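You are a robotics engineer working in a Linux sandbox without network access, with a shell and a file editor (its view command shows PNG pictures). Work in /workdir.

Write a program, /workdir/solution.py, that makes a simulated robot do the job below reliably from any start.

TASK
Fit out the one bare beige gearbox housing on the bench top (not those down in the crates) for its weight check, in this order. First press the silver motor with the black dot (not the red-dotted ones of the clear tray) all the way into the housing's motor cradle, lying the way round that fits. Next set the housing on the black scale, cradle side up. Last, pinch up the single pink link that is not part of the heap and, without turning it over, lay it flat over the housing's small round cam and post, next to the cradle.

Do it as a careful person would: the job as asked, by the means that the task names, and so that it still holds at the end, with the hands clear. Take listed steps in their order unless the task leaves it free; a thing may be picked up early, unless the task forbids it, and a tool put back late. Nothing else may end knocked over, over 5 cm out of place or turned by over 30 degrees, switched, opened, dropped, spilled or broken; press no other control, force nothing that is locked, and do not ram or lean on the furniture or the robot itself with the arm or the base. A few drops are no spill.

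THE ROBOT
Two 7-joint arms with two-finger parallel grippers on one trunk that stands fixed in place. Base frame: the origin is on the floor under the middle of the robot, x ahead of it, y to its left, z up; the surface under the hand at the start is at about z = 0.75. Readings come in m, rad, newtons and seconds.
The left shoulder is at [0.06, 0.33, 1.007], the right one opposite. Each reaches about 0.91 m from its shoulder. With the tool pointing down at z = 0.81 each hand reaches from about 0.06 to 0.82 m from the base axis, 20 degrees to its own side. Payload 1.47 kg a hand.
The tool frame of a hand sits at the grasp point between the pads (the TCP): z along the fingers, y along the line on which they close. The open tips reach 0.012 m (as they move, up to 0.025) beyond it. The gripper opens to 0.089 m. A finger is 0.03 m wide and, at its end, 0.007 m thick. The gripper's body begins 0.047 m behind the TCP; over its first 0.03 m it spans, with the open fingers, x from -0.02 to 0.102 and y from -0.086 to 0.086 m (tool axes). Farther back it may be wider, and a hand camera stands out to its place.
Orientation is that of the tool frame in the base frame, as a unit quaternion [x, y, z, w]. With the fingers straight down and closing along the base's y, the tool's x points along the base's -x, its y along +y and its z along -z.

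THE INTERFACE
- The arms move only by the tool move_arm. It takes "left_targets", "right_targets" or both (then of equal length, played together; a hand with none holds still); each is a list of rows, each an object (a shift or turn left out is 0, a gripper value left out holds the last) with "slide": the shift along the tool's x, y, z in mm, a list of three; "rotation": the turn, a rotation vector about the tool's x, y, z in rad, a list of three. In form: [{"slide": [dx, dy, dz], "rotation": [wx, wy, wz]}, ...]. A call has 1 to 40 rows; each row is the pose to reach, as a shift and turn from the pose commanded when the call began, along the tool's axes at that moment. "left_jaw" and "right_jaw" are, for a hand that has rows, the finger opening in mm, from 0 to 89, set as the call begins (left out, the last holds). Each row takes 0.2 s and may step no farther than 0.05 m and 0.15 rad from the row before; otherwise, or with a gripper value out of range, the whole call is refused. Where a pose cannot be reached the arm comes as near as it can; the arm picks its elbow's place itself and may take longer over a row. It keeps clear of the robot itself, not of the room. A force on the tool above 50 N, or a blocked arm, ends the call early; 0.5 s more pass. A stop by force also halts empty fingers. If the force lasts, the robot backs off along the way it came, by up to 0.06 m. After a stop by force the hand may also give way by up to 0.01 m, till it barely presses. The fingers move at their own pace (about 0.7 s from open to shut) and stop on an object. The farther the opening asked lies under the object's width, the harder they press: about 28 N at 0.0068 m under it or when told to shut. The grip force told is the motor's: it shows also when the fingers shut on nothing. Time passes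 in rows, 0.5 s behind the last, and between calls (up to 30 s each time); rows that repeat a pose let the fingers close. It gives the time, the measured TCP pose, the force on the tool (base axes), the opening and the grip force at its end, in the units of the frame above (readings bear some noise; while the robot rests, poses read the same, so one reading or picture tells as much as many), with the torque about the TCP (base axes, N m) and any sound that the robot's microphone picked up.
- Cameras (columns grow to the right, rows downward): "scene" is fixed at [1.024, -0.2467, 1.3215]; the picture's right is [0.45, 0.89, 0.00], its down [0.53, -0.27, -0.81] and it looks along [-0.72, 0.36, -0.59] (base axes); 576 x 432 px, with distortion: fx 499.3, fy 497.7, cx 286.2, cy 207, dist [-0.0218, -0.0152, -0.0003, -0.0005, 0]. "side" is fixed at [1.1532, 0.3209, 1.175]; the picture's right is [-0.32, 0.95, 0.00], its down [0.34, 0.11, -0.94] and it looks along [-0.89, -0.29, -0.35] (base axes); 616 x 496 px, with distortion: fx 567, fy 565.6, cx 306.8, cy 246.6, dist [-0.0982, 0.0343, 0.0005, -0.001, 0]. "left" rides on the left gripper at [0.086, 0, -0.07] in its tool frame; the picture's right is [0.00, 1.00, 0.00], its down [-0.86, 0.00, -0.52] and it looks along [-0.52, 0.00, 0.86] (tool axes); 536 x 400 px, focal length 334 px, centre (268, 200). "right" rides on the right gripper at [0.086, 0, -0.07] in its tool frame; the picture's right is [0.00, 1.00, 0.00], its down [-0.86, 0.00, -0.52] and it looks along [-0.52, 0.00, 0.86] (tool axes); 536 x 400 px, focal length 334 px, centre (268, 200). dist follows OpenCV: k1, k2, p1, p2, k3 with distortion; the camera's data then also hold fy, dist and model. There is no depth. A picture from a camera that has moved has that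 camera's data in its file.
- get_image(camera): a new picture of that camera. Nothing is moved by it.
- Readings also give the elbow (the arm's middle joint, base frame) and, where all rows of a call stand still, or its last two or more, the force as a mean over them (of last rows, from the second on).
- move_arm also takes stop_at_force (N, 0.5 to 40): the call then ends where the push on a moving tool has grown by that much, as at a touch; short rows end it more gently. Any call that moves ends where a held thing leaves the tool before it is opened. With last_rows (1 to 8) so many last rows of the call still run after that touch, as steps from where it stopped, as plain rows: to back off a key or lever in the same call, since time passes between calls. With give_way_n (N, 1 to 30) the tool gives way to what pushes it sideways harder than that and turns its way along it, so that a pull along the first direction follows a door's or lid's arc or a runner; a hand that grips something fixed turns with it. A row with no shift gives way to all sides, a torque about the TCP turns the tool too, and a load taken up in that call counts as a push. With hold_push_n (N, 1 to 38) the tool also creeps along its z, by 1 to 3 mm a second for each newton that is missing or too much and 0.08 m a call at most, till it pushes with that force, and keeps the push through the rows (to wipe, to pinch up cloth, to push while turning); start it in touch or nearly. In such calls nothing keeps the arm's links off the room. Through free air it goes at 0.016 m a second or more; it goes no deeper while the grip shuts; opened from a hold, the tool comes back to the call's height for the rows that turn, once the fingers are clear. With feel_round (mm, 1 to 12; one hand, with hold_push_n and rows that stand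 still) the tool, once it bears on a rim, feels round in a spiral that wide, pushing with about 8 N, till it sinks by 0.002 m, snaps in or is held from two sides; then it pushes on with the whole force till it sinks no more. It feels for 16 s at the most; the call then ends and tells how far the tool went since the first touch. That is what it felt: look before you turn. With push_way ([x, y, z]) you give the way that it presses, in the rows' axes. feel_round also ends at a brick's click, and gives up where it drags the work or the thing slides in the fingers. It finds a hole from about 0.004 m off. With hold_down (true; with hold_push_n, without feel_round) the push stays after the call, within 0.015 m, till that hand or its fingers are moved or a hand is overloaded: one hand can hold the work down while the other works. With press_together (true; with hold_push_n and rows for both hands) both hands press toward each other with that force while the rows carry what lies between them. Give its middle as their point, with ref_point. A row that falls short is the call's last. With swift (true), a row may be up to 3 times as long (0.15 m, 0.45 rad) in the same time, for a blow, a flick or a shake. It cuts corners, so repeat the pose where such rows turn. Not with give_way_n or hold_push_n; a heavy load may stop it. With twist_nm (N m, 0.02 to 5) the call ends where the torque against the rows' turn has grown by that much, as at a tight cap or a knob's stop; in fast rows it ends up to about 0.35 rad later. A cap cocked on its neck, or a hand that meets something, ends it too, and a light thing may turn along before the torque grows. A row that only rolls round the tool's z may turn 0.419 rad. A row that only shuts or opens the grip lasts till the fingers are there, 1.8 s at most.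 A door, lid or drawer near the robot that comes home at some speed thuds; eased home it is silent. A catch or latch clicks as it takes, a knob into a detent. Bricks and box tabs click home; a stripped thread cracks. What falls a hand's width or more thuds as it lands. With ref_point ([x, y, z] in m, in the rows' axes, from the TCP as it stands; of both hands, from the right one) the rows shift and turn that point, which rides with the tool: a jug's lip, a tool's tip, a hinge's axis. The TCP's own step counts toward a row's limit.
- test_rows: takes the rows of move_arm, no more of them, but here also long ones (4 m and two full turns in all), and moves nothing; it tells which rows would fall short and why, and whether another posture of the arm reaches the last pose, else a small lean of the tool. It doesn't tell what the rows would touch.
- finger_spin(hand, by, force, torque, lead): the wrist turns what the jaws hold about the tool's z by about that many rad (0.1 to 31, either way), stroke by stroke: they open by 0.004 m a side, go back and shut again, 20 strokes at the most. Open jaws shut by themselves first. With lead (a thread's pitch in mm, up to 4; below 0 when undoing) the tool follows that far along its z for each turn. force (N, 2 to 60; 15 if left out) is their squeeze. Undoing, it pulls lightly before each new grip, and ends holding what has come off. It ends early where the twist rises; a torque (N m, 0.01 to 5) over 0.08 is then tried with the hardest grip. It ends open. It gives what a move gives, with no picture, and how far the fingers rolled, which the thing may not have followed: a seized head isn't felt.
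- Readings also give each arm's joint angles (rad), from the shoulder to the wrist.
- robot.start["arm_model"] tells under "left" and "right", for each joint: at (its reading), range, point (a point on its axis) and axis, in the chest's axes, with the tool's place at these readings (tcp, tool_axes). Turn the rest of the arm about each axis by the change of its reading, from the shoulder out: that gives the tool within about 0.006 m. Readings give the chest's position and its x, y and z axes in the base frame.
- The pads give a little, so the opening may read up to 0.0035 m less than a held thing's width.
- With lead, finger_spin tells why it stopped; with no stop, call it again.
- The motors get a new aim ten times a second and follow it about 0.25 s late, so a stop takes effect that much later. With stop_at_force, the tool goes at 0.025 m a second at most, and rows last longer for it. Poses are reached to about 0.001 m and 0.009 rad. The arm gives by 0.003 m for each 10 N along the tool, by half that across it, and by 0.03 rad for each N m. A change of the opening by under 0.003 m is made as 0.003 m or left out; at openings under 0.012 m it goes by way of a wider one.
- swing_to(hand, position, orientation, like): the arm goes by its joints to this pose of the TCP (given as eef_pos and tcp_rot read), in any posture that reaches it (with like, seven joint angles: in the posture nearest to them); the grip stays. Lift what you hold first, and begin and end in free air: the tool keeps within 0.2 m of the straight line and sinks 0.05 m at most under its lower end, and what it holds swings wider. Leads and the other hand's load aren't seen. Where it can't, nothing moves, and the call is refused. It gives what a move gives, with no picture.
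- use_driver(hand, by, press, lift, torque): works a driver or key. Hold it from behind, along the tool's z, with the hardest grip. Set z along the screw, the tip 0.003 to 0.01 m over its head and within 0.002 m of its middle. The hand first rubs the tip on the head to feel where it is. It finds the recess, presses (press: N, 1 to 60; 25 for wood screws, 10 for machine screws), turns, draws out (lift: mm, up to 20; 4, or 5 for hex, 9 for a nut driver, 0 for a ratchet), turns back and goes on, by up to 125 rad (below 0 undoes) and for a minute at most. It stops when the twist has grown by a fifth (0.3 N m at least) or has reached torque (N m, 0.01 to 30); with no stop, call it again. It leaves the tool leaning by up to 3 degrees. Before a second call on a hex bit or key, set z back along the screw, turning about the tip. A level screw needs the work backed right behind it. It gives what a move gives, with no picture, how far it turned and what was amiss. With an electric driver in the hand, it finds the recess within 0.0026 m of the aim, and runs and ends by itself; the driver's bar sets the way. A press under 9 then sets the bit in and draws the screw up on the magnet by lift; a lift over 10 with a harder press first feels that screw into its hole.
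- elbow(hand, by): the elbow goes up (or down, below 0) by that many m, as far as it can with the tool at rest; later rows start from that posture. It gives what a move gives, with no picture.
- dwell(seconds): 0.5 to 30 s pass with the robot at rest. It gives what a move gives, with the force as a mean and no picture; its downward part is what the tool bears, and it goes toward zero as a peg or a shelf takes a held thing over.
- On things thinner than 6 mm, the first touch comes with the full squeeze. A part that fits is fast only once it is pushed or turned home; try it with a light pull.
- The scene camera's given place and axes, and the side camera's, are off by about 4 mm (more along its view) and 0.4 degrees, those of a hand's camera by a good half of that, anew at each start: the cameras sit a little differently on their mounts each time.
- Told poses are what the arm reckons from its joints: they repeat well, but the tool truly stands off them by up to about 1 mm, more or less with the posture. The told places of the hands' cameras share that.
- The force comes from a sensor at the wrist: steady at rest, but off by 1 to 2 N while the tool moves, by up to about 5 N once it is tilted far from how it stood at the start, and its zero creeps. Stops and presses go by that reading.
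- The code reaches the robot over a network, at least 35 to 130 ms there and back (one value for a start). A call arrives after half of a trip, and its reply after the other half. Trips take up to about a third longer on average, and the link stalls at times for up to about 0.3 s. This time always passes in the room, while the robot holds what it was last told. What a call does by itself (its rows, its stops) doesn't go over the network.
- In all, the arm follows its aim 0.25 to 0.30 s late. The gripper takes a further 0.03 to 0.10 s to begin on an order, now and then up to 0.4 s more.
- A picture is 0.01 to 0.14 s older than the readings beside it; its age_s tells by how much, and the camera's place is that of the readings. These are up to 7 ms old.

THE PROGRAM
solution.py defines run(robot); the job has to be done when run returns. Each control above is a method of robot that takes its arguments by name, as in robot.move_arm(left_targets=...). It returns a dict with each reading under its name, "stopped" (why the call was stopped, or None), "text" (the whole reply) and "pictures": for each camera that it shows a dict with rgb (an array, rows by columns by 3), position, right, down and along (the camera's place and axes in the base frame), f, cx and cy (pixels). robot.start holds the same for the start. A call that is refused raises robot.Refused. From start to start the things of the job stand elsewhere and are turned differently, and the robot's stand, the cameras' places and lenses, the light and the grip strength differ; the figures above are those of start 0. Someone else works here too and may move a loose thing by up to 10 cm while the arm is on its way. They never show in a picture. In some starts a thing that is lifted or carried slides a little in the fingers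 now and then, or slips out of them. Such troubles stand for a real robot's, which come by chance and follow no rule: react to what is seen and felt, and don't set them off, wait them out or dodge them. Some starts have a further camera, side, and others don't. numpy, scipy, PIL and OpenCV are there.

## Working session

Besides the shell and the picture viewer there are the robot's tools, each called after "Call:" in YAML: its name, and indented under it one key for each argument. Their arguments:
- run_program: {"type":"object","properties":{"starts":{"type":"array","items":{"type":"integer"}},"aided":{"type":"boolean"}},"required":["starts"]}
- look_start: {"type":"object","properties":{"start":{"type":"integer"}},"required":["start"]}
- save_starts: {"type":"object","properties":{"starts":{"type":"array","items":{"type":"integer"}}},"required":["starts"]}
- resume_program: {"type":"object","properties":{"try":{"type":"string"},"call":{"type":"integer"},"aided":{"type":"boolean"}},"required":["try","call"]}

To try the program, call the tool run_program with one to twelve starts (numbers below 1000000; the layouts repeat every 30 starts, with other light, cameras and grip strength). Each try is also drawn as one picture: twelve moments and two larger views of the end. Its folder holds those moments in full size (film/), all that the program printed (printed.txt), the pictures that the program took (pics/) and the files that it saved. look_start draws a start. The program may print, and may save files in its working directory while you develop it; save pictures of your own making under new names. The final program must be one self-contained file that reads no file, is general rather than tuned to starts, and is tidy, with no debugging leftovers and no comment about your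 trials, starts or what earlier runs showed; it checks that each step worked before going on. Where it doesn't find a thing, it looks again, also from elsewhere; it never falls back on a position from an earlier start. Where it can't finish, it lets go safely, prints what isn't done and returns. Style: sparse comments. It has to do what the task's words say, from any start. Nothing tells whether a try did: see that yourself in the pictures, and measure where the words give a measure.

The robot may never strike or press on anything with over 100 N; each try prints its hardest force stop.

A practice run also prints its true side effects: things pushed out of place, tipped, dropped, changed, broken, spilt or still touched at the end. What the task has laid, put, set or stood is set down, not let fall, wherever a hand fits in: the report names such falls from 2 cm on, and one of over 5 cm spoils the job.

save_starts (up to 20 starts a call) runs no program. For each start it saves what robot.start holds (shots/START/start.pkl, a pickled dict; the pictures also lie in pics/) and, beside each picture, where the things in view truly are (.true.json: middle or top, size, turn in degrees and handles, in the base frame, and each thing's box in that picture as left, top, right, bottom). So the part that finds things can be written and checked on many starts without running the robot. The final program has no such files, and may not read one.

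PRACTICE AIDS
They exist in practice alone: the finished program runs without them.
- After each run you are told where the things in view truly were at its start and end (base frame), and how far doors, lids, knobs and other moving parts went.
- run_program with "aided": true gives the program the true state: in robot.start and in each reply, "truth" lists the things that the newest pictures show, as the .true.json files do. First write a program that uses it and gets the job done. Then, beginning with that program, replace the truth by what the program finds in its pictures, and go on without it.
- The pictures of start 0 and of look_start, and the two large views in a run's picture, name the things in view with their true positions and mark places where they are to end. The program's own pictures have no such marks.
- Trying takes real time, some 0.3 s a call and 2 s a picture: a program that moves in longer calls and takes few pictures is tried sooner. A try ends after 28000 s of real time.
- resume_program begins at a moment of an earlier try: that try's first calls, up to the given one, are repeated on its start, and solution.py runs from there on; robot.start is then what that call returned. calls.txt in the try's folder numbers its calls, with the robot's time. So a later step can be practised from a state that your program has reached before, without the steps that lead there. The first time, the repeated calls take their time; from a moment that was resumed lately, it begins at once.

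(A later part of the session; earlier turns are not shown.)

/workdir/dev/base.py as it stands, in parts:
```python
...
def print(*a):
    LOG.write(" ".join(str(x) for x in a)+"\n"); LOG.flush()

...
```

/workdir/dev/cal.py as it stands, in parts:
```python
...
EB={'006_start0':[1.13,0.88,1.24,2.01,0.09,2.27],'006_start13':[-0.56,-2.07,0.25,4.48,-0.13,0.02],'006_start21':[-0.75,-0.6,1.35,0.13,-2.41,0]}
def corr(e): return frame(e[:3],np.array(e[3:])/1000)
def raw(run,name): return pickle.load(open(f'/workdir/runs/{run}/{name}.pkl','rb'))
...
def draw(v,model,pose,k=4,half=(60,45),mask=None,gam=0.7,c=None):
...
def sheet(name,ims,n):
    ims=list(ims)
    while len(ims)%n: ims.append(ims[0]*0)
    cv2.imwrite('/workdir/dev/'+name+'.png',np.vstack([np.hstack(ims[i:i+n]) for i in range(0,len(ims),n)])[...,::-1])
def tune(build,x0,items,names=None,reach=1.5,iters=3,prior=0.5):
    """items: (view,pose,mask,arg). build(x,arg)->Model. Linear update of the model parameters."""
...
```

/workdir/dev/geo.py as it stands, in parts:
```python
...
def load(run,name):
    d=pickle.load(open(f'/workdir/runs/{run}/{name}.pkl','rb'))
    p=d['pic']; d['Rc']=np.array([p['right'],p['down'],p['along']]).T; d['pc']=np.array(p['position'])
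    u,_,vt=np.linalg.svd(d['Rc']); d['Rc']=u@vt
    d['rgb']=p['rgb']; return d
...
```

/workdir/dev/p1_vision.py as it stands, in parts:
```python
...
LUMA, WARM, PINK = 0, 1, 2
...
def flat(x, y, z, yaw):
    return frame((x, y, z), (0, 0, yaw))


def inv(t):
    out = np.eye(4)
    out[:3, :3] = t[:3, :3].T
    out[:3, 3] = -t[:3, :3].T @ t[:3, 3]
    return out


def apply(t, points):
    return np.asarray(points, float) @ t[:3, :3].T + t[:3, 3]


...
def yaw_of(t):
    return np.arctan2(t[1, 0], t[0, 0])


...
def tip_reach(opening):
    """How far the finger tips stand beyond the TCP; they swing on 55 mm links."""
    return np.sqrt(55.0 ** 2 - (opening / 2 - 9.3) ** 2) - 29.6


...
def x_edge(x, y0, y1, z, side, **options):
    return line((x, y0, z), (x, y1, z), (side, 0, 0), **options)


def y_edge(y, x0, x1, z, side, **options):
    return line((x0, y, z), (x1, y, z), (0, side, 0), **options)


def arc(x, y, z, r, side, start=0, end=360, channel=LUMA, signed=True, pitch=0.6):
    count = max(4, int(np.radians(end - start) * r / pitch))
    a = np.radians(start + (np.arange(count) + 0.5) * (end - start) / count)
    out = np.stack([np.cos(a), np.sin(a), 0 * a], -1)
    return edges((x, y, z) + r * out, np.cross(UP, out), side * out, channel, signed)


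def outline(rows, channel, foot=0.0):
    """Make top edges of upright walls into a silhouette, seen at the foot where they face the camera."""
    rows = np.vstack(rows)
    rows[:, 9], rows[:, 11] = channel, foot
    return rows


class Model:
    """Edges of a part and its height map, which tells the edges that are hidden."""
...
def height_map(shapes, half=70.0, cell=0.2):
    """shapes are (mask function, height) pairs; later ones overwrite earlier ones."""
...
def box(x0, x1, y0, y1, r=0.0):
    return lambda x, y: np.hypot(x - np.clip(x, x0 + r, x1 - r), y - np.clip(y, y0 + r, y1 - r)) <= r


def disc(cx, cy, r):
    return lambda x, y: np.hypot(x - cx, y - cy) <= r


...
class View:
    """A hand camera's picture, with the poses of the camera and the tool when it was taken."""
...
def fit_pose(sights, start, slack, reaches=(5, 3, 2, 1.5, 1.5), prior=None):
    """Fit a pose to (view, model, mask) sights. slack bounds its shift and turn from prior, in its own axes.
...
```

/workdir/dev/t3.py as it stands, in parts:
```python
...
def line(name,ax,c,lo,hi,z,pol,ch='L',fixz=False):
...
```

```bash
cd /workdir; cat dev/base.py; cat dev/cal.py; cat dev/c_fing.py; cat solution.py | tail -60
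```

```text
import numpy as np, cv2, pickle
from scipy.spatial.transform import Rotation as Rot

LOG=open("log.txt","w")
def print(*a):
    LOG.write(" ".join(str(x) for x in a)+"\n"); LOG.flush()

def down(yaw, tilt=0.0):
    """tool pointing down, tool x (camera side) heading = yaw+pi; tilt about tool y"""
    R0=np.diag([-1.,1.,-1.])
    return Rot.from_euler('z',yaw).as_matrix()@R0@Rot.from_euler('y',tilt).as_matrix()

class Arm:
    def __init__(s, robot, name):
        s.r=robot; s.n=name; s.last=robot.start
        s.sync()
    def meas(s):
        return np.array(s.last[s.n+'_eef_pos'],float), Rot.from_quat(s.last[s.n+'_tcp_rot']).as_matrix()
    def sync(s):
        s.p,s.R=s.meas()
    def rows(s,p,R,step=0.04,ang=0.13,hold=0):
        d=s.R.T@(np.asarray(p)-s.p); w=Rot.from_matrix(s.R.T@R).as_rotvec()
        n=max(1,int(np.ceil(max(np.linalg.norm(d)/step,np.linalg.norm(w)/ang))))
        rows=[dict(slide=(d*1000*(i+1)/n).tolist(),rotation=(w*(i+1)/n).tolist()) for i in range(n)]
        return rows+[rows[-1]]*hold
    def go(s,p,R=None,jaw=None,step=0.04,ang=0.13,hold=0,**kw):
        if R is None: R=s.R
        a={s.n+'_targets':s.rows(p,R,step,ang,hold)}
        if jaw is not None: a[s.n+'_jaw']=jaw
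        s.last=s.r.move_arm(**a,**kw)
        s.p,s.R=np.array(p,float),R
        mp,mR=s.meas()
        err=np.linalg.norm(mp-s.p); ea=np.linalg.norm(Rot.from_matrix(mR.T@R).as_rotvec())
        print(s.n,'go',np.round(p,4),'meas',mp,'err %.4f %.4f'%(err,ea),'stop',s.last['stopped'],'F',s.last[s.n+'_wrist_force'],'open',s.last[s.n+'_opening'],'pics',list(s.last.get('pictures',{})))
        if s.last['stopped'] or err>0.004 or ea>0.03:
            print(s.last['text'])
            s.sync()
        return s.last
    def shot(s,name):
        o=s.r.get_image(camera=s.n)
        pic=o['pictures'][s.n]
        pickle.dump(dict(pic=pic,pose=s.meas(),truth=o.get('truth')),open(name+'.pkl','wb'))
        cv2.imwrite(name+'.png',pic['rgb'][...,::-1])
        return o
def truth(o,name):
    t=o['truth']
    if isinstance(t,dict): t=t['things']
    for e in t:
        if e['name']==name: return e
CAM=np.array([0.086,0,-0.07]); ALONG=np.array([-0.5175,0,0.8557])
def view(target,yaw,tilt,dist):
    R=down(yaw,tilt)
    return np.array(target)-R@(CAM+ALONG*dist),R
from p1_vision import *
import pickle
from scipy.optimize import least_squares
np.set_printoptions(precision=2,suppress=True,linewidth=160)
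EB={'006_start0':[1.13,0.88,1.24,2.01,0.09,2.27],'006_start13':[-0.56,-2.07,0.25,4.48,-0.13,0.02],'006_start21':[-0.75,-0.6,1.35,0.13,-2.41,0]}
def corr(e): return frame(e[:3],np.array(e[3:])/1000)
def raw(run,name): return pickle.load(open(f'/workdir/runs/{run}/{name}.pkl','rb'))
def tr(d,name):
    for t in d['truth']:
        if t['name']==name: return flat(t['centre'][0]*1000,t['centre'][1]*1000,750,np.radians(t['yaw']))
def draw(v,model,pose,k=4,half=(60,45),mask=None,gam=0.7,c=None):
    rows=model.seen_from(apply(inv(pose),v.camera[:3,3])); uv=v.project(apply(pose,rows[:,:3]))
    if c is None: c=np.median(uv,0)
    x0,y0=int(c[0]-half[0]),int(c[1]-half[1])
    M=np.array([[1/k,0,x0+0.5/k-0.5],[0,1/k,y0+0.5/k-0.5]])
    im=cv2.warpAffine((255*(v.rgb.clip(0,255)/255)**gam).astype(np.uint8),M,(int(2*half[0]*k),int(2*half[1]*k)),flags=cv2.INTER_CUBIC|cv2.WARP_INVERSE_MAP)
    cov=v.covered(v.fingers if mask is None else mask,uv)
    for p,cv_,ch in zip(uv,cov,rows[:,9]):
        q=(p-[x0,y0]+0.5)*k-0.5
        cv2.circle(im,tuple(np.round(q*16).astype(int).tolist()),20,(255,0,255) if cv_ else [(0,255,0),(0,255,255),(0,80,255)][int(ch)],-1,cv2.LINE_AA,4)
    return im
def sheet(name,ims,n):
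    ims=list(ims)
    while len(ims)%n: ims.append(ims[0]*0)
    cv2.imwrite('/workdir/dev/'+name+'.png',np.vstack([np.hstack(ims[i:i+n]) for i in range(0,len(ims),n)])[...,::-1])
def tune(build,x0,items,names=None,reach=1.5,iters=3,prior=0.5):
    """items: (view,pose,mask,arg). build(x,arg)->Model. Linear update of the model parameters."""
    x=np.array(x0,float)
    for it in range(iters):
        J=[];e=[];w=[]
        for v,pose,mask,arg in items:
            eye=apply(inv(pose),v.camera[:3,3]); m=build(x,arg); n=len(m.rows)
            def allrows(m):
                h=m.height; m.height=None; r=m.seen_from(eye); m.height=h; return r
            full=allrows(m); rows,found,across,wt=match_edges(v,m.seen_from(eye),pose,reach,mask)
            if not len(rows): continue
            idx=np.abs(rows[:,None,:9]-full[None,:,:9]).sum(2).argmin(1)
            def err(r): return np.sum((v.project(apply(pose,r[idx,:3]))-found)*across,1)
            e0=err(full); Jk=[]
            for i in range(len(x)):
                xx=x.copy(); xx[i]+=1e-6; Jk.append((err(allrows(build(xx,arg)))-e0)/1e-6)
            J.append(np.array(Jk).T); e.append(e0); w.append(wt)
        J=np.vstack(J); e=np.hstack(e); w=np.hstack(w); d=np.zeros(len(x))
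        for sc in (1,0.7,0.5,0.4):
            ww=w/(1+((e+J@d)/sc)**2)**2
            d=-np.linalg.solve(J.T@(ww[:,None]*J)+np.eye(len(x))/prior**2*0.3,J.T@(ww*e)+(x-x0)/prior**2*0.3)
        x+=d
    print('med err px %.3f'%np.median(np.abs(e[w>0.3])), dict(zip(names or range(len(x)),x.round(2).tolist())))
    return x
from cal import *
def build(x,w):
    xf,dz,yo,yi,zp,xp,xs,ys=x; y=w/2; z=tip_reach(w)+dz; rows=[]
    for s in (-1,1):
        rows+=[line((xf,s*(y+2.8),z),(xf,s*(y+6.2),z),(0,0,1),pitch=0.3),
               line((xf,s*(y+yo),z-1),(xf,s*(y+yo),z-11),(0,s,0)),
               line((11,s*(y+yi),z-zp),(-11,s*(y+yi),z-zp),(0,-s,0),pitch=1.5),
               line((-xp,s*(y+yi),z-5),(-xp,s*(y+yi),z-25),(0,-s,0),pitch=1.5)]
        if w<50: rows.append(line((xs,s*(y+10),z-ys),(xs,s*(y+12.5),z-ys),(0,0,1),pitch=0.3))
    return Model(rows)
items=[]
for r in EB:
    for a,w in ((89,88.8),(60,60),(40,40),(20,20),(15,15)):
        v=View(raw(r,'fl%d'%a)['pic'],w,corr(EB[r])); items.append((v,v.tool,v.fingers&False,w))
x0=[15,0,7,0,1,14,8,10]; N='xf dz yo yi zp xp xs ys'.split()
x=tune(build,x0,items,N,reach=3,prior=1); x=tune(build,x,items,N,prior=1)
for k in range(3): tune(build,x,items[k*5:k*5+5],N,prior=1)
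sheet('a',[draw(v,build(x,w),T,k=4,half=(70,55),mask=m,c=v.project(apply(T,(0,w/2-3*(w<50)*3,tip_reach(w)-4)))) for v,T,m,w in [items[i] for i in (0,2,3,5,7,9)]],3)
for r,k in zip(EB,range(3)):
  for sel in ((0,3),(0,1,2,3,4),(0,),(3,)):
    S=[]
    for v,T,m,w in [items[k*5+i] for i in sel]:
        u=View(raw(r,'fl%d'%round(w))['pic'],w); u.camera=MOUNT.copy(); S.append((u,build(x,w),m))
    T,q=fit_pose(S,np.eye(4),[1.5,1.5,1.5,.004,.004,.004],reaches=(12,6,3,1.5,1.5))
    E=inv(MOUNT)@inv(T)@MOUNT
    D=MOUNT@inv(E)@corr(EB[r])@inv(MOUNT)
    print(r,sel,E[:3,3],rotvec_of(E)*1000,'%.2f'%q,'tip err',apply(D,(0,0,25))-(0,0,25))
        return rows+[rows[-1]]*hold
    def go(s,p,R=None,jaw=None,step=0.04,ang=0.13,hold=0,**kw):
        if R is None: R=s.R
        a={s.n+'_targets':s.rows(p,R,step,ang,hold)}
        if jaw is not None: a[s.n+'_jaw']=jaw
        s.last=s.r.move_arm(**a,**kw)
        s.p,s.R=np.array(p,float),R
        mp,mR=s.meas()
        err=np.linalg.norm(mp-s.p); ea=np.linalg.norm(Rot.from_matrix(mR.T@R).as_rotvec())
        print(s.n,'go',np.round(p,4),'meas',mp,'err %.4f %.4f'%(err,ea),'stop',s.last['stopped'],'F',s.last[s.n+'_wrist_force'],'open',s.last[s.n+'_opening'],'pics',list(s.last.get('pictures',{})))
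        if s.last['stopped'] or err>0.004 or ea>0.03:
            print(s.last['text'])
            s.sync()
        return s.last
    def shot(s,name):
        o=s.r.get_image(camera=s.n)
        pic=o['pictures'][s.n]
        pickle.dump(dict(pic=pic,pose=s.meas(),truth=o.get('truth')),open(name+'.pkl','wb'))
        cv2.imwrite(name+'.png',pic['rgb'][...,::-1])
        return o
def truth(o,name):
    t=o['truth']
    if isinstance(t,dict): t=t['things']
    for e in t:
        if e['name']==name: return e
CAM=np.array([0.086,0,-0.07]); ALONG=np.array([-0.5175,0,0.8557])
def view(target,yaw,tilt,dist):
    R=down(yaw,tilt)
    return np.array(target)-R@(CAM+ALONG*dist),R

def run(robot):
    K=truth(robot.start,'crank link')
    L=Arm(robot,'left'); A=Arm(robot,'right')
    L.go([0.35,0.4,1.0])
    A.go([0.40,-0.25,0.82],down(-1.0),hold=3)
    p=A.p.copy(); R=A.R.copy()
    for i in range(26):
        d=np.array([0.2,0.13,0])*i
        o=A.go(p+d/1000)
        print('FINE',np.round(d,2),np.round((np.array(o['right_eef_pos'])-p)*1000,1))
    A.go(p)
    for ax in range(3):
        for i in range(10):
            w=np.zeros(3); w[ax]=0.003*i
            o=A.go(p,R@Rot.from_rotvec(w).as_matrix())
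            print('FINE',np.round(w*1000),np.round((np.array(o['right_eef_pos'])-p)*1000,1),np.round(1000*Rot.from_matrix(R.T@A.meas()[1]).as_rotvec()))
    name='crank link'; off=np.radians(16); jaw=22
    t=K
    for trial,shut in enumerate((14.5,13,11,8)):
        for rep in range(2):
            c=np.array(t['centre']); yaw=(np.radians(t['yaw'])+off)%np.pi; yaw-=np.pi*(1 if yaw<2.6 else 2)
            c=c+Rot.from_euler('z',t['yaw'],degrees=True).apply([0.0018,-0.0013,0])
            A.go([c[0],c[1],0.80],down(yaw),jaw=jaw); o=A.shot('pre%d'%rep); t=truth(o,name)
        o=A.go([c[0],c[1],0.78]);o=A.go([c[0],c[1],0.772],step=0.002,stop_at_force=2)
        A.shot('k%d_down'%trial)
        o=A.go(A.p,jaw=shut,hold=3); print('GRIP',shut,o['right_opening'],o['right_grip_force'],o['right_wrist_force'],o['stopped'])
        A.shot('k%d_shut'%trial); q=A.p.copy()
        o=A.go(q+[0,0,0.015]); print('GRIP',shut,o['right_opening'],o['right_grip_force'],o['right_wrist_force'],o['stopped']); o=A.shot('k%d_up'%trial); print('GRIP',truth(o,name))
        o=A.go(q-[0,0,0.002],step=0.002,stop_at_force=2)
        A.go(A.p,jaw=jaw,hold=2); A.go(q+[0,0,0.04]); t=truth(A.shot('pre'),name)
```

View /workdir/start0/pics/000_scene.png

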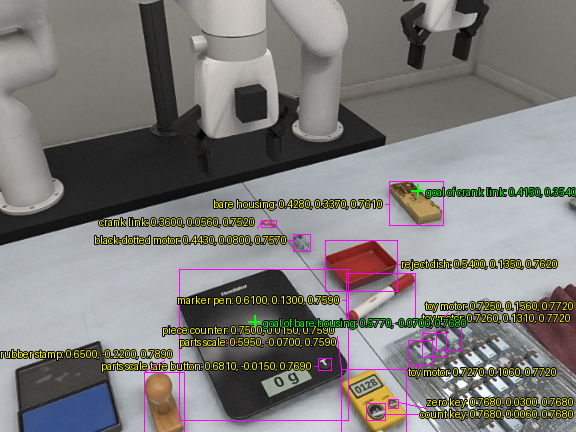

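View /workdir/dev/a.png

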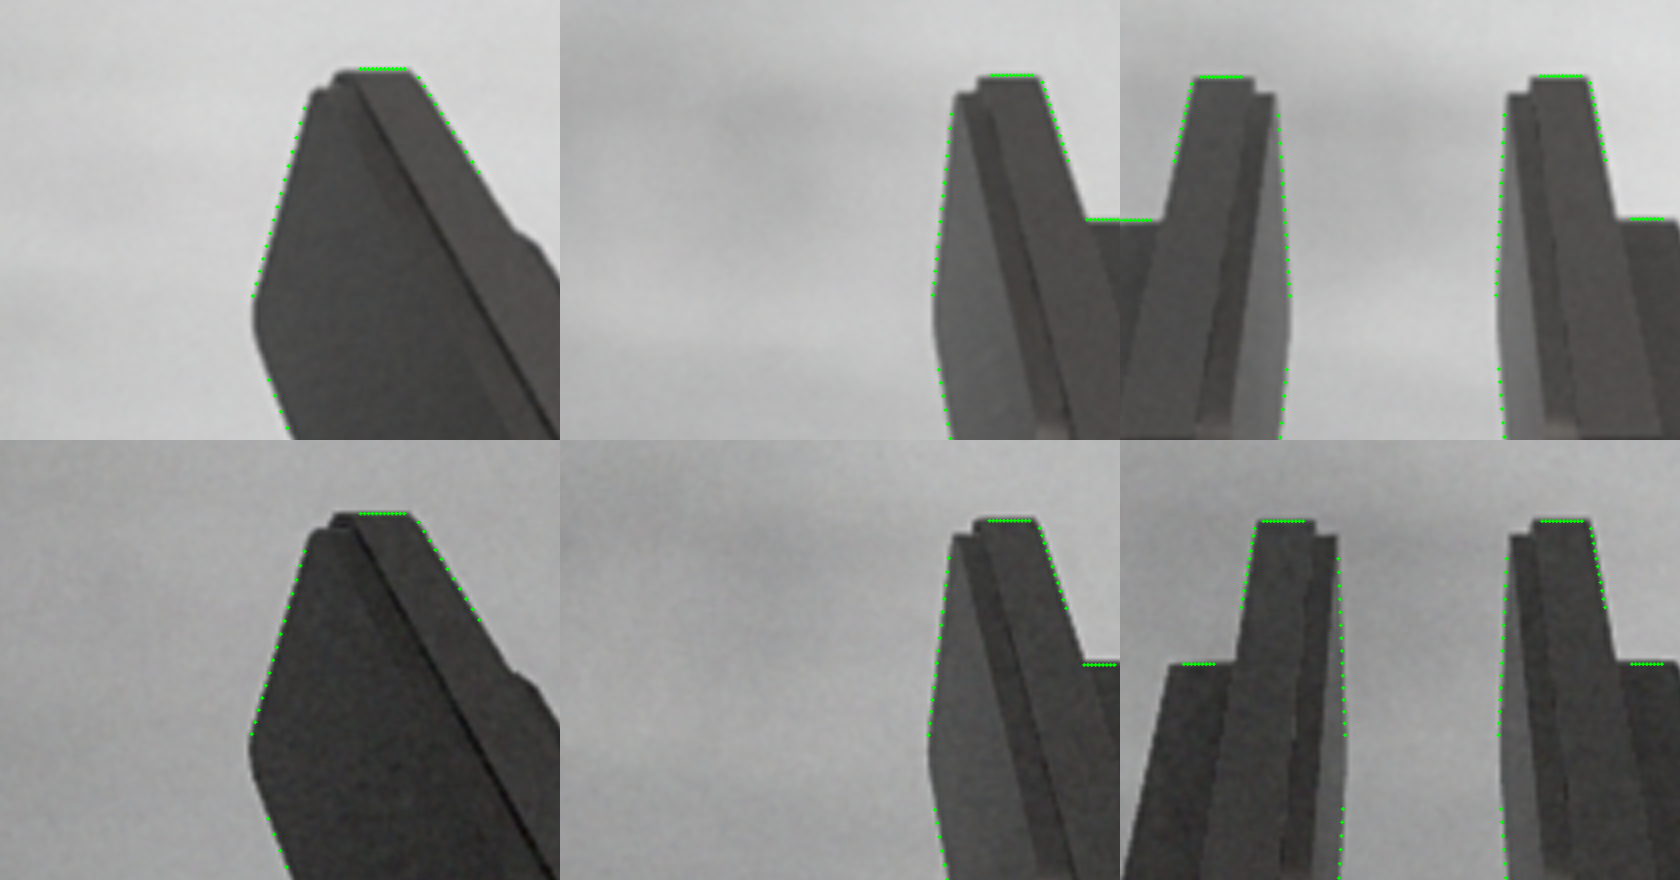

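```bash
cd /workdir/dev; cat > p2_models.py <<'EOF'


# ---------------------------------------------------------------- the parts

def finger_model(opening):
    y, z = opening / 2, tip_reach(opening)
    rows = []
    for s in (-1, 1):
        rows += [line((16.2, s * (y + 2.8), z - 3.3), (16.2, s * (y + 6.2), z - 3.3), UP, pitch=0.3),
                 line((16.2, s * (y + 6.88), z - 4.3), (16.2, s * (y + 6.88), z - 14), (0, s, 0)),
                 line((11, s * (y - 0.03), z - 2.07), (-11, s * (y - 0.03), z - 2.07), (0, -s, 0), pitch=1.5),
                 line((-14.2, s * (y - 0.03), z - 8), (-14.2, s * (y - 0.03), z - 28), (0, -s, 0), pitch=1.5)]
        if opening < 50:
            rows.append(line((7.9, s * (y + 10), z - 12), (7.9, s * (y + 12.5), z - 12), UP, pitch=0.3))
    return Model(rows)
EOF
cat t3.py | head -80; python - <<'EOF'
import pickle
b=pickle.load(open('/workdir/dev/ba.pkl','rb'))
print(len(b),[x['name'] for x in b]); print(b[0]['cam'],b[0]['pose'])
EOF
```

```text
from geo import *
from scipy.ndimage import map_coordinates, gaussian_filter
from scipy.optimize import minimize
V=pickle.load(open('ba.pkl','rb'))
for v in V:
    v['f']=gaussian_filter(v['rgb'].astype(float),(0.4,0.4,0))
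    v['L']=np.log(v['f'].mean(2)+15); v['C']=(v['f'][...,0]-v['f'][...,2])/(v['f'].sum(2)+30)*3
def score(Q,n,ch='L',h=0.25):
    s=[]
    for v in V:
        a=proj(world(Q+n*h,v['pose']),*v['cam']); b=proj(world(Q-n*h,v['pose']),*v['cam'])
        ok=(a[:,0]>2)&(a[:,0]<533)&(a[:,1]>2)&(a[:,1]<397)
        g=(map_coordinates(v[ch],a.T[::-1],order=1)-map_coordinates(v[ch],b.T[::-1],order=1))*ok
        s.append(g)
    return np.array(s)
def line(name,ax,c,lo,hi,z,pol,ch='L',fixz=False):
    t=np.linspace(lo,hi,14)
    def f(p,sl=0):
        Q=np.zeros((14,3)); Q[:,ax]=p[0]+(p[2]*(t-t.mean())/100 if len(p)>2 else 0); Q[:,1-ax]=t; Q[:,2]=p[1]; n=np.zeros(3); n[ax]=1
        s=score(Q,n,ch)
        return -np.sqrt((s.mean(1)*pol).clip(0)+0.01).mean() if pol else -np.abs(s.mean(1)).mean()
    best=min(((f([c+a,z+b]),c+a,z+b) for a in np.arange(-.6,.61,.2) for b in ([0] if fixz else np.arange(-1.2,1.21,.3))))
    if fixz:
        r=minimize(lambda p:f([p[0],z]),best[1:2],method='Nelder-Mead'); x=[r.x[0],z]
    else:
        x0=np.r_[best[1:],0] if hi-lo>20 else np.array(best[1:])
        r=minimize(f,x0,method='Nelder-Mead',options=dict(initial_simplex=np.vstack([x0,x0+0.2*np.eye(len(x0))]),xatol=0.01)); x=r.x
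    print(name,'xy'[ax],np.round(x,2),'%.2f'%-r.fun)
def circ(name,c,r,z,pol,ch='L',a0=0,a1=360):
    a=np.radians(np.linspace(a0,a1,32,endpoint=False)); u=np.stack([np.cos(a),np.sin(a),0*a],-1)
    def f(p):
        s=score(np.array([p[0],p[1],p[3]])+u*p[2],u,ch)
        return -(s*pol).mean() if pol else -np.abs(s).mean()
    x0=np.array([*c,r,z])
    r=minimize(f,x0,method='Nelder-Mead',options=dict(initial_simplex=np.vstack([x0,x0+0.25*np.eye(4)]),xatol=0.01,fatol=1e-5))
    print(name,np.round(r.x,2),'%.2f'%-r.fun)
if __name__=='__main__':
    line('rim in L',0,-27.6,-15,48,13.4,-1); line('rim in R',0,21.1,23,48,13.4,1); line('rim in T',1,58.4,-18,12,13.4,1)
    line('rim out L',0,-29,-15,48,13.4,1,'C'); line('rim out R',0,22.5,23,48,13.4,-1,'C'); line('rim out T',1,59.8,-18,12,13.4,-1,'C')
    line('rim out L',0,-29,-15,48,13.4,0); line('rim out R',0,22.5,23,48,13.4,0); line('rim out T',1,59.8,-18,12,13.4,0)
    line('box front',1,-19,-26,15,19,-1); line('box back',1,-60,-26,14,19,1,'C'); line('box L',0,-28.6,-57,-22,19,1,'C'); line('box R',0,16.8,-31,-22,19,-1)
    line('slot',0,11.8,-40,-30,19,-1);line('slot',0,14.4,-40,-30,19,1)
    line('pin L',0,-19.8,17,22,8.7,-1);line('pin R',0,-12.6,17,22,8.7,1);line('pin B',1,16.4,-19,-13.5,8.7,-1)
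    line('deck T',1,23.7,6,14,8.7,-1); line('deck B',1,-5.8,-20,15,8.7,1); line('step',1,-5.7,-20,15,12,-1)
    line('tong T',1,6.1,-7.5,0.5,8.7,-1);line('tong B',1,1.6,-7.5,0.5,8.7,1);line('tong R',0,1.1,2.2,5.5,8.7,-1)
    line('frm T',1,8.7,-7.5,2,9,1);line('frm B',1,-1.5,-7.5,2,9,-1);line('frm R',0,2.8,-1,8,9,1)
    line('win L',0,-20.5,35,43,1.2,-1,'C');line('win R',0,-11.5,35,43,1.2,1,'C');line('win B',1,33.5,-19,-13,1.2,-1,'C');line('win T',1,44.3,-19,-13,1.2,1,'C')
    line('crw L',0,-5.2,27,50,11,1);line('crw R',0,-3.9,27,50,11,-1)
    line('cre B',1,53.2,-8.5,-6,11,1);line('cre T',1,54.3,-11,-5,11,-1);line('cre T',1,54.3,-26,-21.5,11,-1)
    line('crf T',1,24.8,-8.5,-6,11,-1);line('crf B',1,23.8,-12,-5,11,1)
    line('rib L',0,2.5,26,34,12.5,1);line('rib R',0,3.5,26,34,12.5,-1); line('rib2 B',1,38.4,9,19,7.5,1);line('rib2 T',1,39.4,9,19,7.5,-1)
    circ('A in',[3.67,38.92],2,18.7,1);circ('A out',[3.67,38.92],3.6,18.7,-1)
    circ('B in',[15.63,52],1.1,13.7,1);circ('B out',[15.63,52],2.5,13.7,-1)
    circ('F in',[-24.2,-11.2],1.1,13.7,1);circ('F out',[-24.2,-11.2],2.5,13.7,-1)
    circ('E',[-20.2,12.9],1.6,8.7,1);circ('G',[-26.6,-30.7],1.2,18.8,1)
    circ('C in',[2.75,15.5],0.8,17.3,1);circ('C out',[2.75,15.5],2,17.3,-1);circ('C sh',[2.75,15.5],3.3,13.5,0);circ('C foot',[2.75,15.5],3.3,8.7,0)
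    circ('D in',[17.3,15.5],1.1,17.5,1);circ('D top',[18.3,15.5],4.4,17.5,-1);circ('D fl',[18.3,15.5],5.5,13.7,1,'C');circ('knob',[25.5,-38.5],2.6,15,-1,'C')
    ims=[];xr,yr=(-31,0),(12,62)
    for z in (1.2,9.5,10.3,11.1):
        A=np.array([ortho(v['rgb'],*v['cam'],v['pose'],z,xr,yr,16) for v in V]).astype(float)
        ims.append(grid((A.mean(0)*1.4).clip(0,255).astype(np.uint8),xr,yr,16))
    r1=np.hstack(ims); ims=[];xr,yr=(-4,27),(6,25)
    for z in (13.2,14.0,17.0,17.6):
        A=np.array([ortho(v['rgb'],*v['cam'],v['pose'],z,xr,yr,16) for v in V]).astype(float)
        ims.append(grid((A.mean(0)*1.3).clip(0,255).astype(np.uint8),xr,yr,16))
    save('a',np.vstack([r1,np.hstack(ims)]))
47 [('006_start0', 0), ('006_start0', 1), ('006_start0', 2), ('006_start0', 3), ('006_start0', 4), ('006_start0', 5), ('006_start0', 6), ('006_start0', 7), ('006_start0', 8), ('006_start0', 9), ('006_start0', 10), ('006_start0', 11), ('006_start0', 12), ('006_start0', 13), ('006_start13', 0), ('006_start13', 1), ('006_start13', 2), ('006_start13', 3), ('006_start13', 4), ('006_start13', 5), ('006_start13', 6), ('006_start21', 0), ('006_start21', 1), ('006_start21', 2), ('006_start21', 3), ('006_start21', 4), ('006_start21', 5), ('006_start21', 6), ('005_start0', 0), ('005_start0', 1), ('005_start0', 2), ('005_start0', 3), ('005_start0', 4), ('003_start0', 0), ('003_start0', 1), ('003_start0', 2), ('003_start0', 3), ('003_start0', 6), ('003_start0', 7), ('003_start0', 8), ('005_start2', 0), ('005_start2', 1), ('005_start2', 2), ('005_start2', 3), ('005_start2', 4), ('005_start2', 5), ('005_start2', 6)]
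(array([0.35819109, 0.32104974, 0.88824687]), array([[ 0.00306209,  0.85599713,  0.5169715 ],
       [ 0.99999441, -0.00192619, -0.00273371],
       [-0.00134426,  0.51697698, -0.85599824]])) [0.49257241 0.27923716 0.75023115 1.35801579]
```

```bash
cd /workdir/dev; cat > v1.py <<'EOF'
from cal import *
ims=[]
for r,n in (('006_start0','h0'),('006_start0','h3'),('006_start0','h8'),('006_start13','h1'),('006_start21','h2'),('006_start21','h5')):
    d=raw(r,n); ims.append(d['pic']['rgb'])
    v=View(d['pic'],89,corr(EB[r])); print(r,n,v.camera[:3,3],v.camera[:3,2],[ (t['centre'],t['yaw']) for t in d['truth'] if t['name']=='bare housing'])
sheet('a',ims,3)
EOF
python v1.py
```

```text
006_start0 h0 [358.3  321.13 888.19] [ 0.52 -0.   -0.86] [([0.492, 0.279, 0.761], 78.0)]
006_start0 h3 [435.73 320.27 914.46] [ 0.   -0.01 -1.  ] [([0.492, 0.279, 0.761], 78.0)]
006_start0 h8 [506.86 299.17 888.09] [-0.5   0.13 -0.86] [([0.492, 0.279, 0.761], 78.0)]
006_start13 h1 [401.43 187.14 914.74] [-0.  0. -1.] [([0.391, 0.18, 0.761], -59.0)]
006_start21 h2 [360.56 165.07 887.73] [ 0.34 -0.39 -0.86] [([0.427, 0.103, 0.761], 70.0)]
006_start21 h5 [410.48 160.54 899.56] [-0.   -0.32 -0.95] [([0.427, 0.103, 0.761], 70.0)]
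```

View /workdir/dev/a.png

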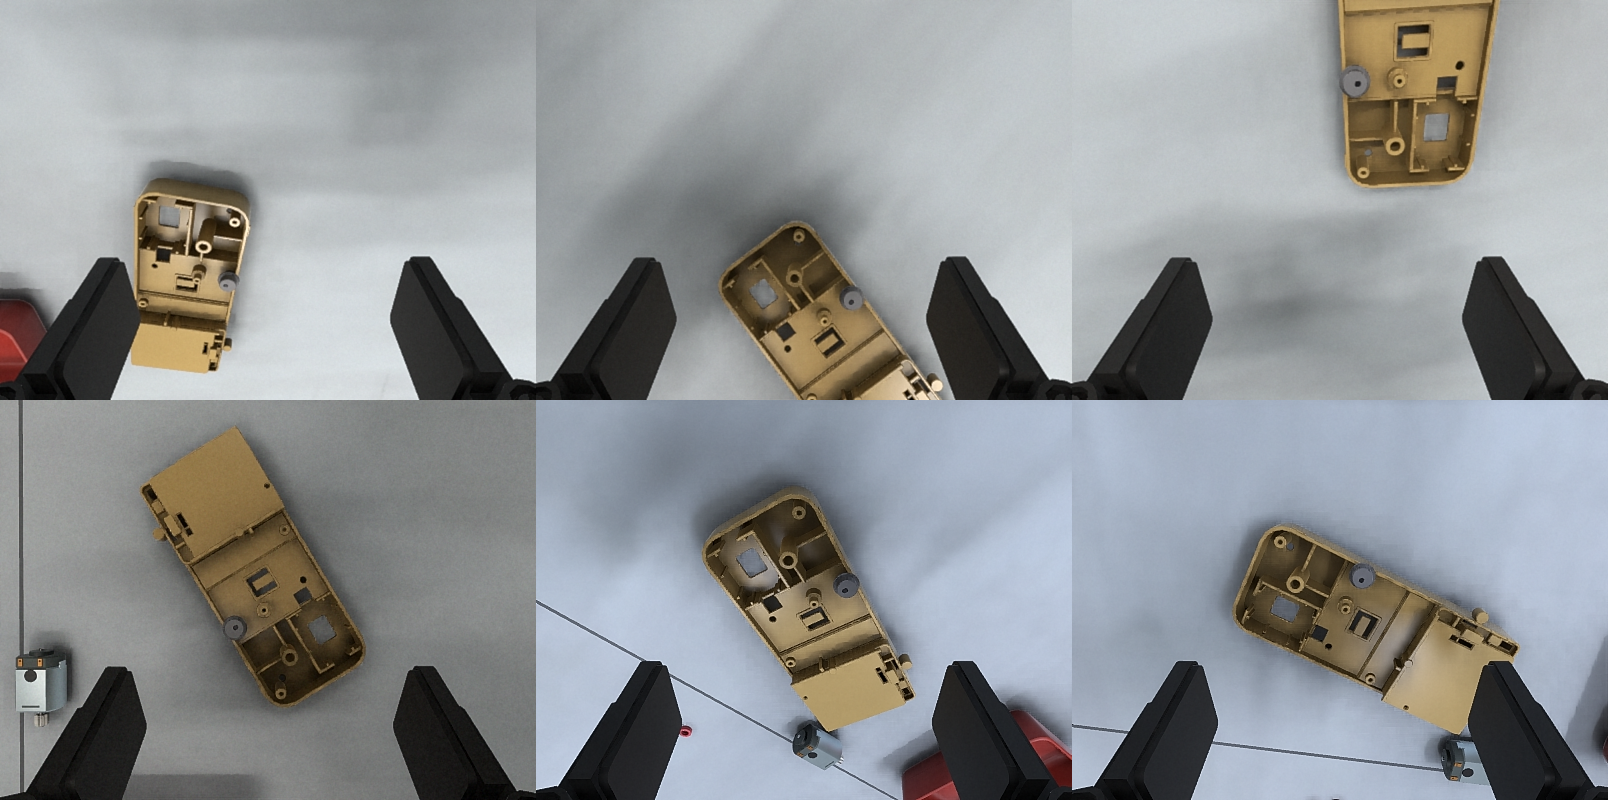

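```bash
cd /workdir/dev; cat > c_house.py <<'EOF'
from cal import *
B=pickle.load(open('ba.pkl','rb'))
def mk(b):
    pc,Rc=b['cam']; v=View(dict(rgb=b['rgb'],position=pc,right=Rc[:,0],down=Rc[:,1],along=Rc[:,2],f=333.5,cx=268,cy=200),88.8)
    p=b['pose']; return v,flat(p[0]*1000,p[1]*1000,p[2]*1000,p[3])
HM=height_map([(box(-29.2,22.6,-30,60,10),12.7),(box(-27.8,21.1,-30,58.4,8.6),1.2),(box(-29.2,22.6,-60.3,-18.7),18.7),
  (box(-27.8,21.1,-18.7,23.7),8.8),(box(-27.8,21.1,-18.7,-6.6),11.5),(box(-5.3,-4,24,54.2),10.7),(disc(3.67,38.93,3.6),18.8),(disc(15.64,52,2.5),13.7),
  (disc(2.75,15.45,3.3),13.05),(disc(2.75,15.45,1.9),17.2),(disc(18.3,15.5,5.5),13.4),(disc(18.3,15.5,4.1),17.2),(disc(25.4,-38.4,2.8),14),(disc(-24.2,-11.17,2.3),13.8)])
P0=dict(xl=-29.2,xr=22.6,yt=60,yb=-60.3,r=10,zr=12.7,zb=18.7,foot=0.5,xlb=-29.2,xrb=22.6,zrb=18.7,
  camx=18.3,camy=15.5,camr=4.1,camz=17.2,flr=5.55,flz=13.4,hx=17.28,hy=15.49,hr=1.09,hz=17.5,px=2.75,py=15.45,pr=0.66,pz=17.2,pR=1.94,
  ax=3.67,ay=38.93,ar=1.88,az=18.8,aR=3.67,bx=15.64,by=52,br=.85,bz=13.7,fx=-24.2,fy=-11.17,fr=.88,fz=13.8,ex=-20.22,ey=12.87,er=1.41,ez=8.8,gx=-26.6,gy=-30.66,gr=.74,gz=18.6,
  il=-27.77,ir=21.08,it=58.35,iz=12.65,pl=-19.79,prr=-12.73,pb=16.46,dz=8.8,wl=-21.3,wr=-11.4,wb=33,wt=44.8,wz=1.2,dt=23.72,tt=6.17,tb=1.57,sl=12.1,sr=13.94,sz=18.5)
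N=list(P0)
def build(x,arg=None):
    p=type('P',(),dict(zip(N,x)))
    out=outline([x_edge(p.xl,-17,49,p.zr,1,pitch=2.1),x_edge(p.xr,24,49,p.zr,-1,pitch=2.1),x_edge(p.xr,-17,8,p.zr,-1,pitch=2.1),y_edge(p.yt,-18,12,p.zr,-1,pitch=2.1),
        edges_arc(p.xl+p.r,p.yt-p.r,p.zr,p.r,-1,90,180,8),edges_arc(p.xr-p.r,p.yt-p.r,p.zr,p.r,-1,0,90,8),
        x_edge(p.xlb,-58,-21,p.zb,1,pitch=2.1),y_edge(p.yb,-27,15,p.zb,1,pitch=2.1)],WARM,p.foot)
    cam=[edges_arc(p.camx,p.camy,p.camz,p.camr,1,0,360,40,WARM),edges_arc(p.camx,p.camy,p.flz,p.flr,1,0,360,40,WARM)]
    rows=[out,cam[1],edges_arc(p.hx,p.hy,p.hz,p.hr,1,0,360,16),edges_arc(p.px,p.py,p.pz,p.pr,1,0,360,14),edges_arc(p.px,p.py,p.pz,p.pR,-1,0,360,20),
      edges_arc(p.ax,p.ay,p.az,p.ar,1,0,360,20),edges_arc(p.ax,p.ay,p.az,p.aR,-1,0,360,30),edges_arc(p.bx,p.by,p.bz,p.br,1,0,360,12),edges_arc(p.fx,p.fy,p.fz,p.fr,1,0,360,12),
      edges_arc(p.ex,p.ey,p.ez,p.er,1,0,360,16),edges_arc(p.gx,p.gy,p.gz,p.gr,1,0,360,10),
      x_edge(p.il,-14,48,p.iz,-1,pitch=2.1),x_edge(p.ir,25,48,p.iz,1,pitch=2.1),y_edge(p.it,-18,12,p.iz,1,pitch=2.1),
      x_edge(p.pl,17.3,22.5,p.dz,-1,pitch=.7),x_edge(p.prr,17.3,22.5,p.dz,1,pitch=.7),y_edge(p.pb,-19,-13.5,p.dz,-1,pitch=.7),
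      y_edge(p.dt,6,14,p.dz,-1,pitch=.9),y_edge(p.tt,-7,0.5,p.dz,-1,pitch=.9),y_edge(p.tb,-7,0.5,p.dz,1,pitch=.9),
      x_edge(p.sl,-39.5,-31,p.sz,-1,pitch=.9),x_edge(p.sr,-39.5,-31,p.sz,1,pitch=.9)]
    return Model(rows,HM)
def edges_arc(x,y,z,r,side,a0,a1,n,ch=LUMA): return arc(x,y,z,r,side,a0,a1,ch,pitch=np.radians(a1-a0)*r/(n+.5))
if __name__=='__main__':
    items=[(v,T,v.fingers,None) for v,T in map(mk,B)]
    x=tune(build,list(P0.values()),items,N,reach=2); x=tune(build,x,items,N)
    pickle.dump(x,open('house_x.pkl','wb'))
    m=build(x)
    sheet('a',[draw(items[i][0],m,items[i][1],k=3,half=(100,100)) for i in (0,3,8,15,23,26)],3)
    rng=np.random.default_rng(0); E=[]
    for (v,T,mask,_),b in zip(items,B):
        S=T@flat(*rng.normal(0,0.7,2),0,rng.normal(0,0.015))
        F,q=fit_pose([(v,m,mask)],S,[5,5,3,1e-4,1e-4,.1])
        e=apply(F,(10,15,17))-apply(T,(10,15,17)); ec=v.camera[:3,:3].T@e; E.append(ec)
        print(b['name'],ec,'%.2f %.2f'%(np.degrees(yaw_of(inv(T)@F)),q))
    print(np.std(E,0))
EOF
time python c_house.py
```

```text
med err px 0.183 {'xl': -29.24, 'xr': 22.67, 'yt': 59.88, 'yb': -60.68, 'r': 10.42, 'zr': 12.79, 'zb': 18.0, 'foot': -0.76, 'xlb': -28.96, 'xrb': 22.6, 'zrb': 18.7, 'camx': 18.27, 'camy': 15.5, 'camr': 4.1, 'camz': 17.2, 'flr': 5.6, 'flz': 13.49, 'hx': 17.28, 'hy': 15.49, 'hr': 1.08, 'hz': 17.54, 'px': 2.76, 'py': 15.45, 'pr': 0.75, 'pz': 17.26, 'pR': 1.9, 'ax': 3.67, 'ay': 38.93, 'ar': 1.96, 'az': 18.81, 'aR': 3.6, 'bx': 15.63, 'by': 51.99, 'br': 0.92, 'bz': 13.73, 'fx': -24.16, 'fy': -11.15, 'fr': 0.96, 'fz': 13.92, 'ex': -20.24, 'ey': 12.85, 'er': 1.55, 'ez': 8.83, 'gx': -26.59, 'gy': -30.65, 'gr': 0.82, 'gz': 18.65, 'il': -27.82, 'ir': 21.15, 'it': 58.39, 'iz': 12.69, 'pl': -19.89, 'prr': -12.64, 'pb': 16.38, 'dz':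 8.89, 'wl': -21.3, 'wr': -11.4, 'wb': 33.0, 'wt': 44.8, 'wz': 1.2, 'dt': 23.66, 'tt': 6.07, 'tb': 1.65, 'sl': 11.97, 'sr': 14.05, 'sz': 18.41}
med err px 0.182 {'xl': -29.24, 'xr': 22.66, 'yt': 59.88, 'yb': -60.7, 'r': 10.42, 'zr': 12.79, 'zb': 17.98, 'foot': -0.79, 'xlb': -28.97, 'xrb': 22.6, 'zrb': 18.7, 'camx': 18.27, 'camy': 15.5, 'camr': 4.1, 'camz': 17.2, 'flr': 5.6, 'flz': 13.48, 'hx': 17.28, 'hy': 15.5, 'hr': 1.08, 'hz': 17.54, 'px': 2.75, 'py': 15.45, 'pr': 0.75, 'pz': 17.26, 'pR': 1.9, 'ax': 3.67, 'ay': 38.93, 'ar': 1.96, 'az': 18.81, 'aR': 3.6, 'bx': 15.63, 'by': 51.99, 'br': 0.92, 'bz': 13.73, 'fx': -24.17, 'fy': -11.14, 'fr': 0.96, 'fz': 13.92, 'ex': -20.24, 'ey': 12.85, 'er': 1.55, 'ez': 8.82, 'gx': -26.59, 'gy': -30.65, 'gr': 0.82, 'gz': 18.64, 'il': -27.82, 'ir': 21.15, 'it': 58.39, 'iz': 12.69, 'pl': -19.89, 'prr': -12.64, 'pb': 16.38, 'dz': 8.89, 'wl': -21.3, 'wr': -11.4, 'wb': 33.0, 'wt': 44.8, 'wz': 1.2, 'dt': 23.66, 'tt': 6.07, 'tb': 1.66, 'sl': 11.97, 'sr': 14.05, 'sz': 18.41}
('006_start0', 0) [0.05 0.02 0.12] 0.05 0.93
('006_start0', 1) [-0.    0.01 -0.04] 0.09 0.88
('006_start0', 2) [-0.02 -0.03 -0.02] 0.12 0.91
('006_start0', 3) [-0.03  0.09  0.17] 0.11 0.91
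('006_start0', 4) [0.06 0.05 0.27] 0.03 0.92
('006_start0', 5) [0.05 0.07 0.14] 0.03 0.91
('006_start0', 6) [ 0.   -0.    0.14] 0.04 0.95
('006_start0', 7) [ 0.04 -0.02  0.11] 0.01 0.92
('006_start0', 8) [-0.01 -0.02  0.17] 0.15 0.96
('006_start0', 9) [-0.02 -0.01 -0.02] 0.03 0.91
('006_start0', 10) [-0.03 -0.01  0.1 ] 0.05 0.93
('006_start0', 11) [ 0.    0.02 -0.09] 0.03 0.90
('006_start0', 12) [ 0.02 -0.01 -0.02] 0.02 0.93
('006_start0', 13) [-0.03 -0.02  0.02] 0.04 0.87
('006_start13', 0) [-0.01  0.   -0.01] 0.06 0.88
('006_start13', 1) [-0.03 -0.06 -0.17] 0.11 0.93
('006_start13', 2) [ 0.   -0.02 -0.01] -0.09 0.94
('006_start13', 3) [ 0.   -0.02  0.05] 0.05 0.94
('006_start13', 4) [ 0.03 -0.02 -0.52] -0.05 0.91
('006_start13', 5) [ 0.03 -0.01 -0.18] -0.02 0.93
('006_start13', 6) [ 0.02 -0.04 -0.13] 0.00 0.93
('006_start21', 0) [ 0.02 -0.02  0.1 ] 0.09 0.93
('006_start21', 1) [-0.03 -0.03  0.06] 0.11 0.92
('006_start21', 2) [-0.02  0.   -0.21] 0.00 0.95
('006_start21', 3) [ 0.01  0.   -0.02] 0.03 0.93
('006_start21', 4) [-0.02 -0.03  0.1 ] 0.03 0.97
('006_start21', 5) [ 0.  0. -0.] -0.02 0.94
('006_start21', 6) [ 0.01  0.03 -0.1 ] -0.01 0.94
('005_start0', 0) [ 0.   -0.02  0.08] 0.08 0.93
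('005_start0', 1) [ 0.02 -0.03 -0.11] 0.03 0.93
('005_start0', 2) [-0.   -0.02  0.18] 0.03 0.89
('005_start0', 3) [ 0.04 -0.04  0.05] 0.01 0.95
('005_start0', 4) [ 0.04  0.   -0.04] 0.03 0.97
('003_start0', 0) [ 0.04 -0.07  0.2 ] 0.05 0.94
('003_start0', 1) [-0.02  0.01  0.09] 0.05 0.91
('003_start0', 2) [-0.01 -0.01  0.13] 0.01 0.94
('003_start0', 3) [-0.03  0.    0.24] 0.03 0.91
('003_start0', 6) [-0.01  0.01 -0.01] 0.05 0.94
('003_start0', 7) [-0.01  0.04  0.14] 0.02 0.94
('003_start0', 8) [-0.01 -0.    0.03] -0.06 0.91
('005_start2', 0) [ 0.    0.04 -0.1 ] 0.08 0.96
('005_start2', 1) [-0.02  0.02 -0.09] 0.07 0.96
('005_start2', 2) [-0.02 -0.   -0.23] 0.12 0.95
('005_start2', 3) [-0.02  0.03 -0.03] -0.01 0.94
('005_start2', 4) [-0.01 -0.02 -0.15] 0.02 0.92
('005_start2', 5) [ 0.06  0.01 -0.11] 0.05 0.94
('005_start2', 6) [ 0.04  0.   -0.06] 0.12 0.95
[0.03 0.03 0.14]
real	0m25.833s
user	0m26.057s
sys	0m0.569s
```

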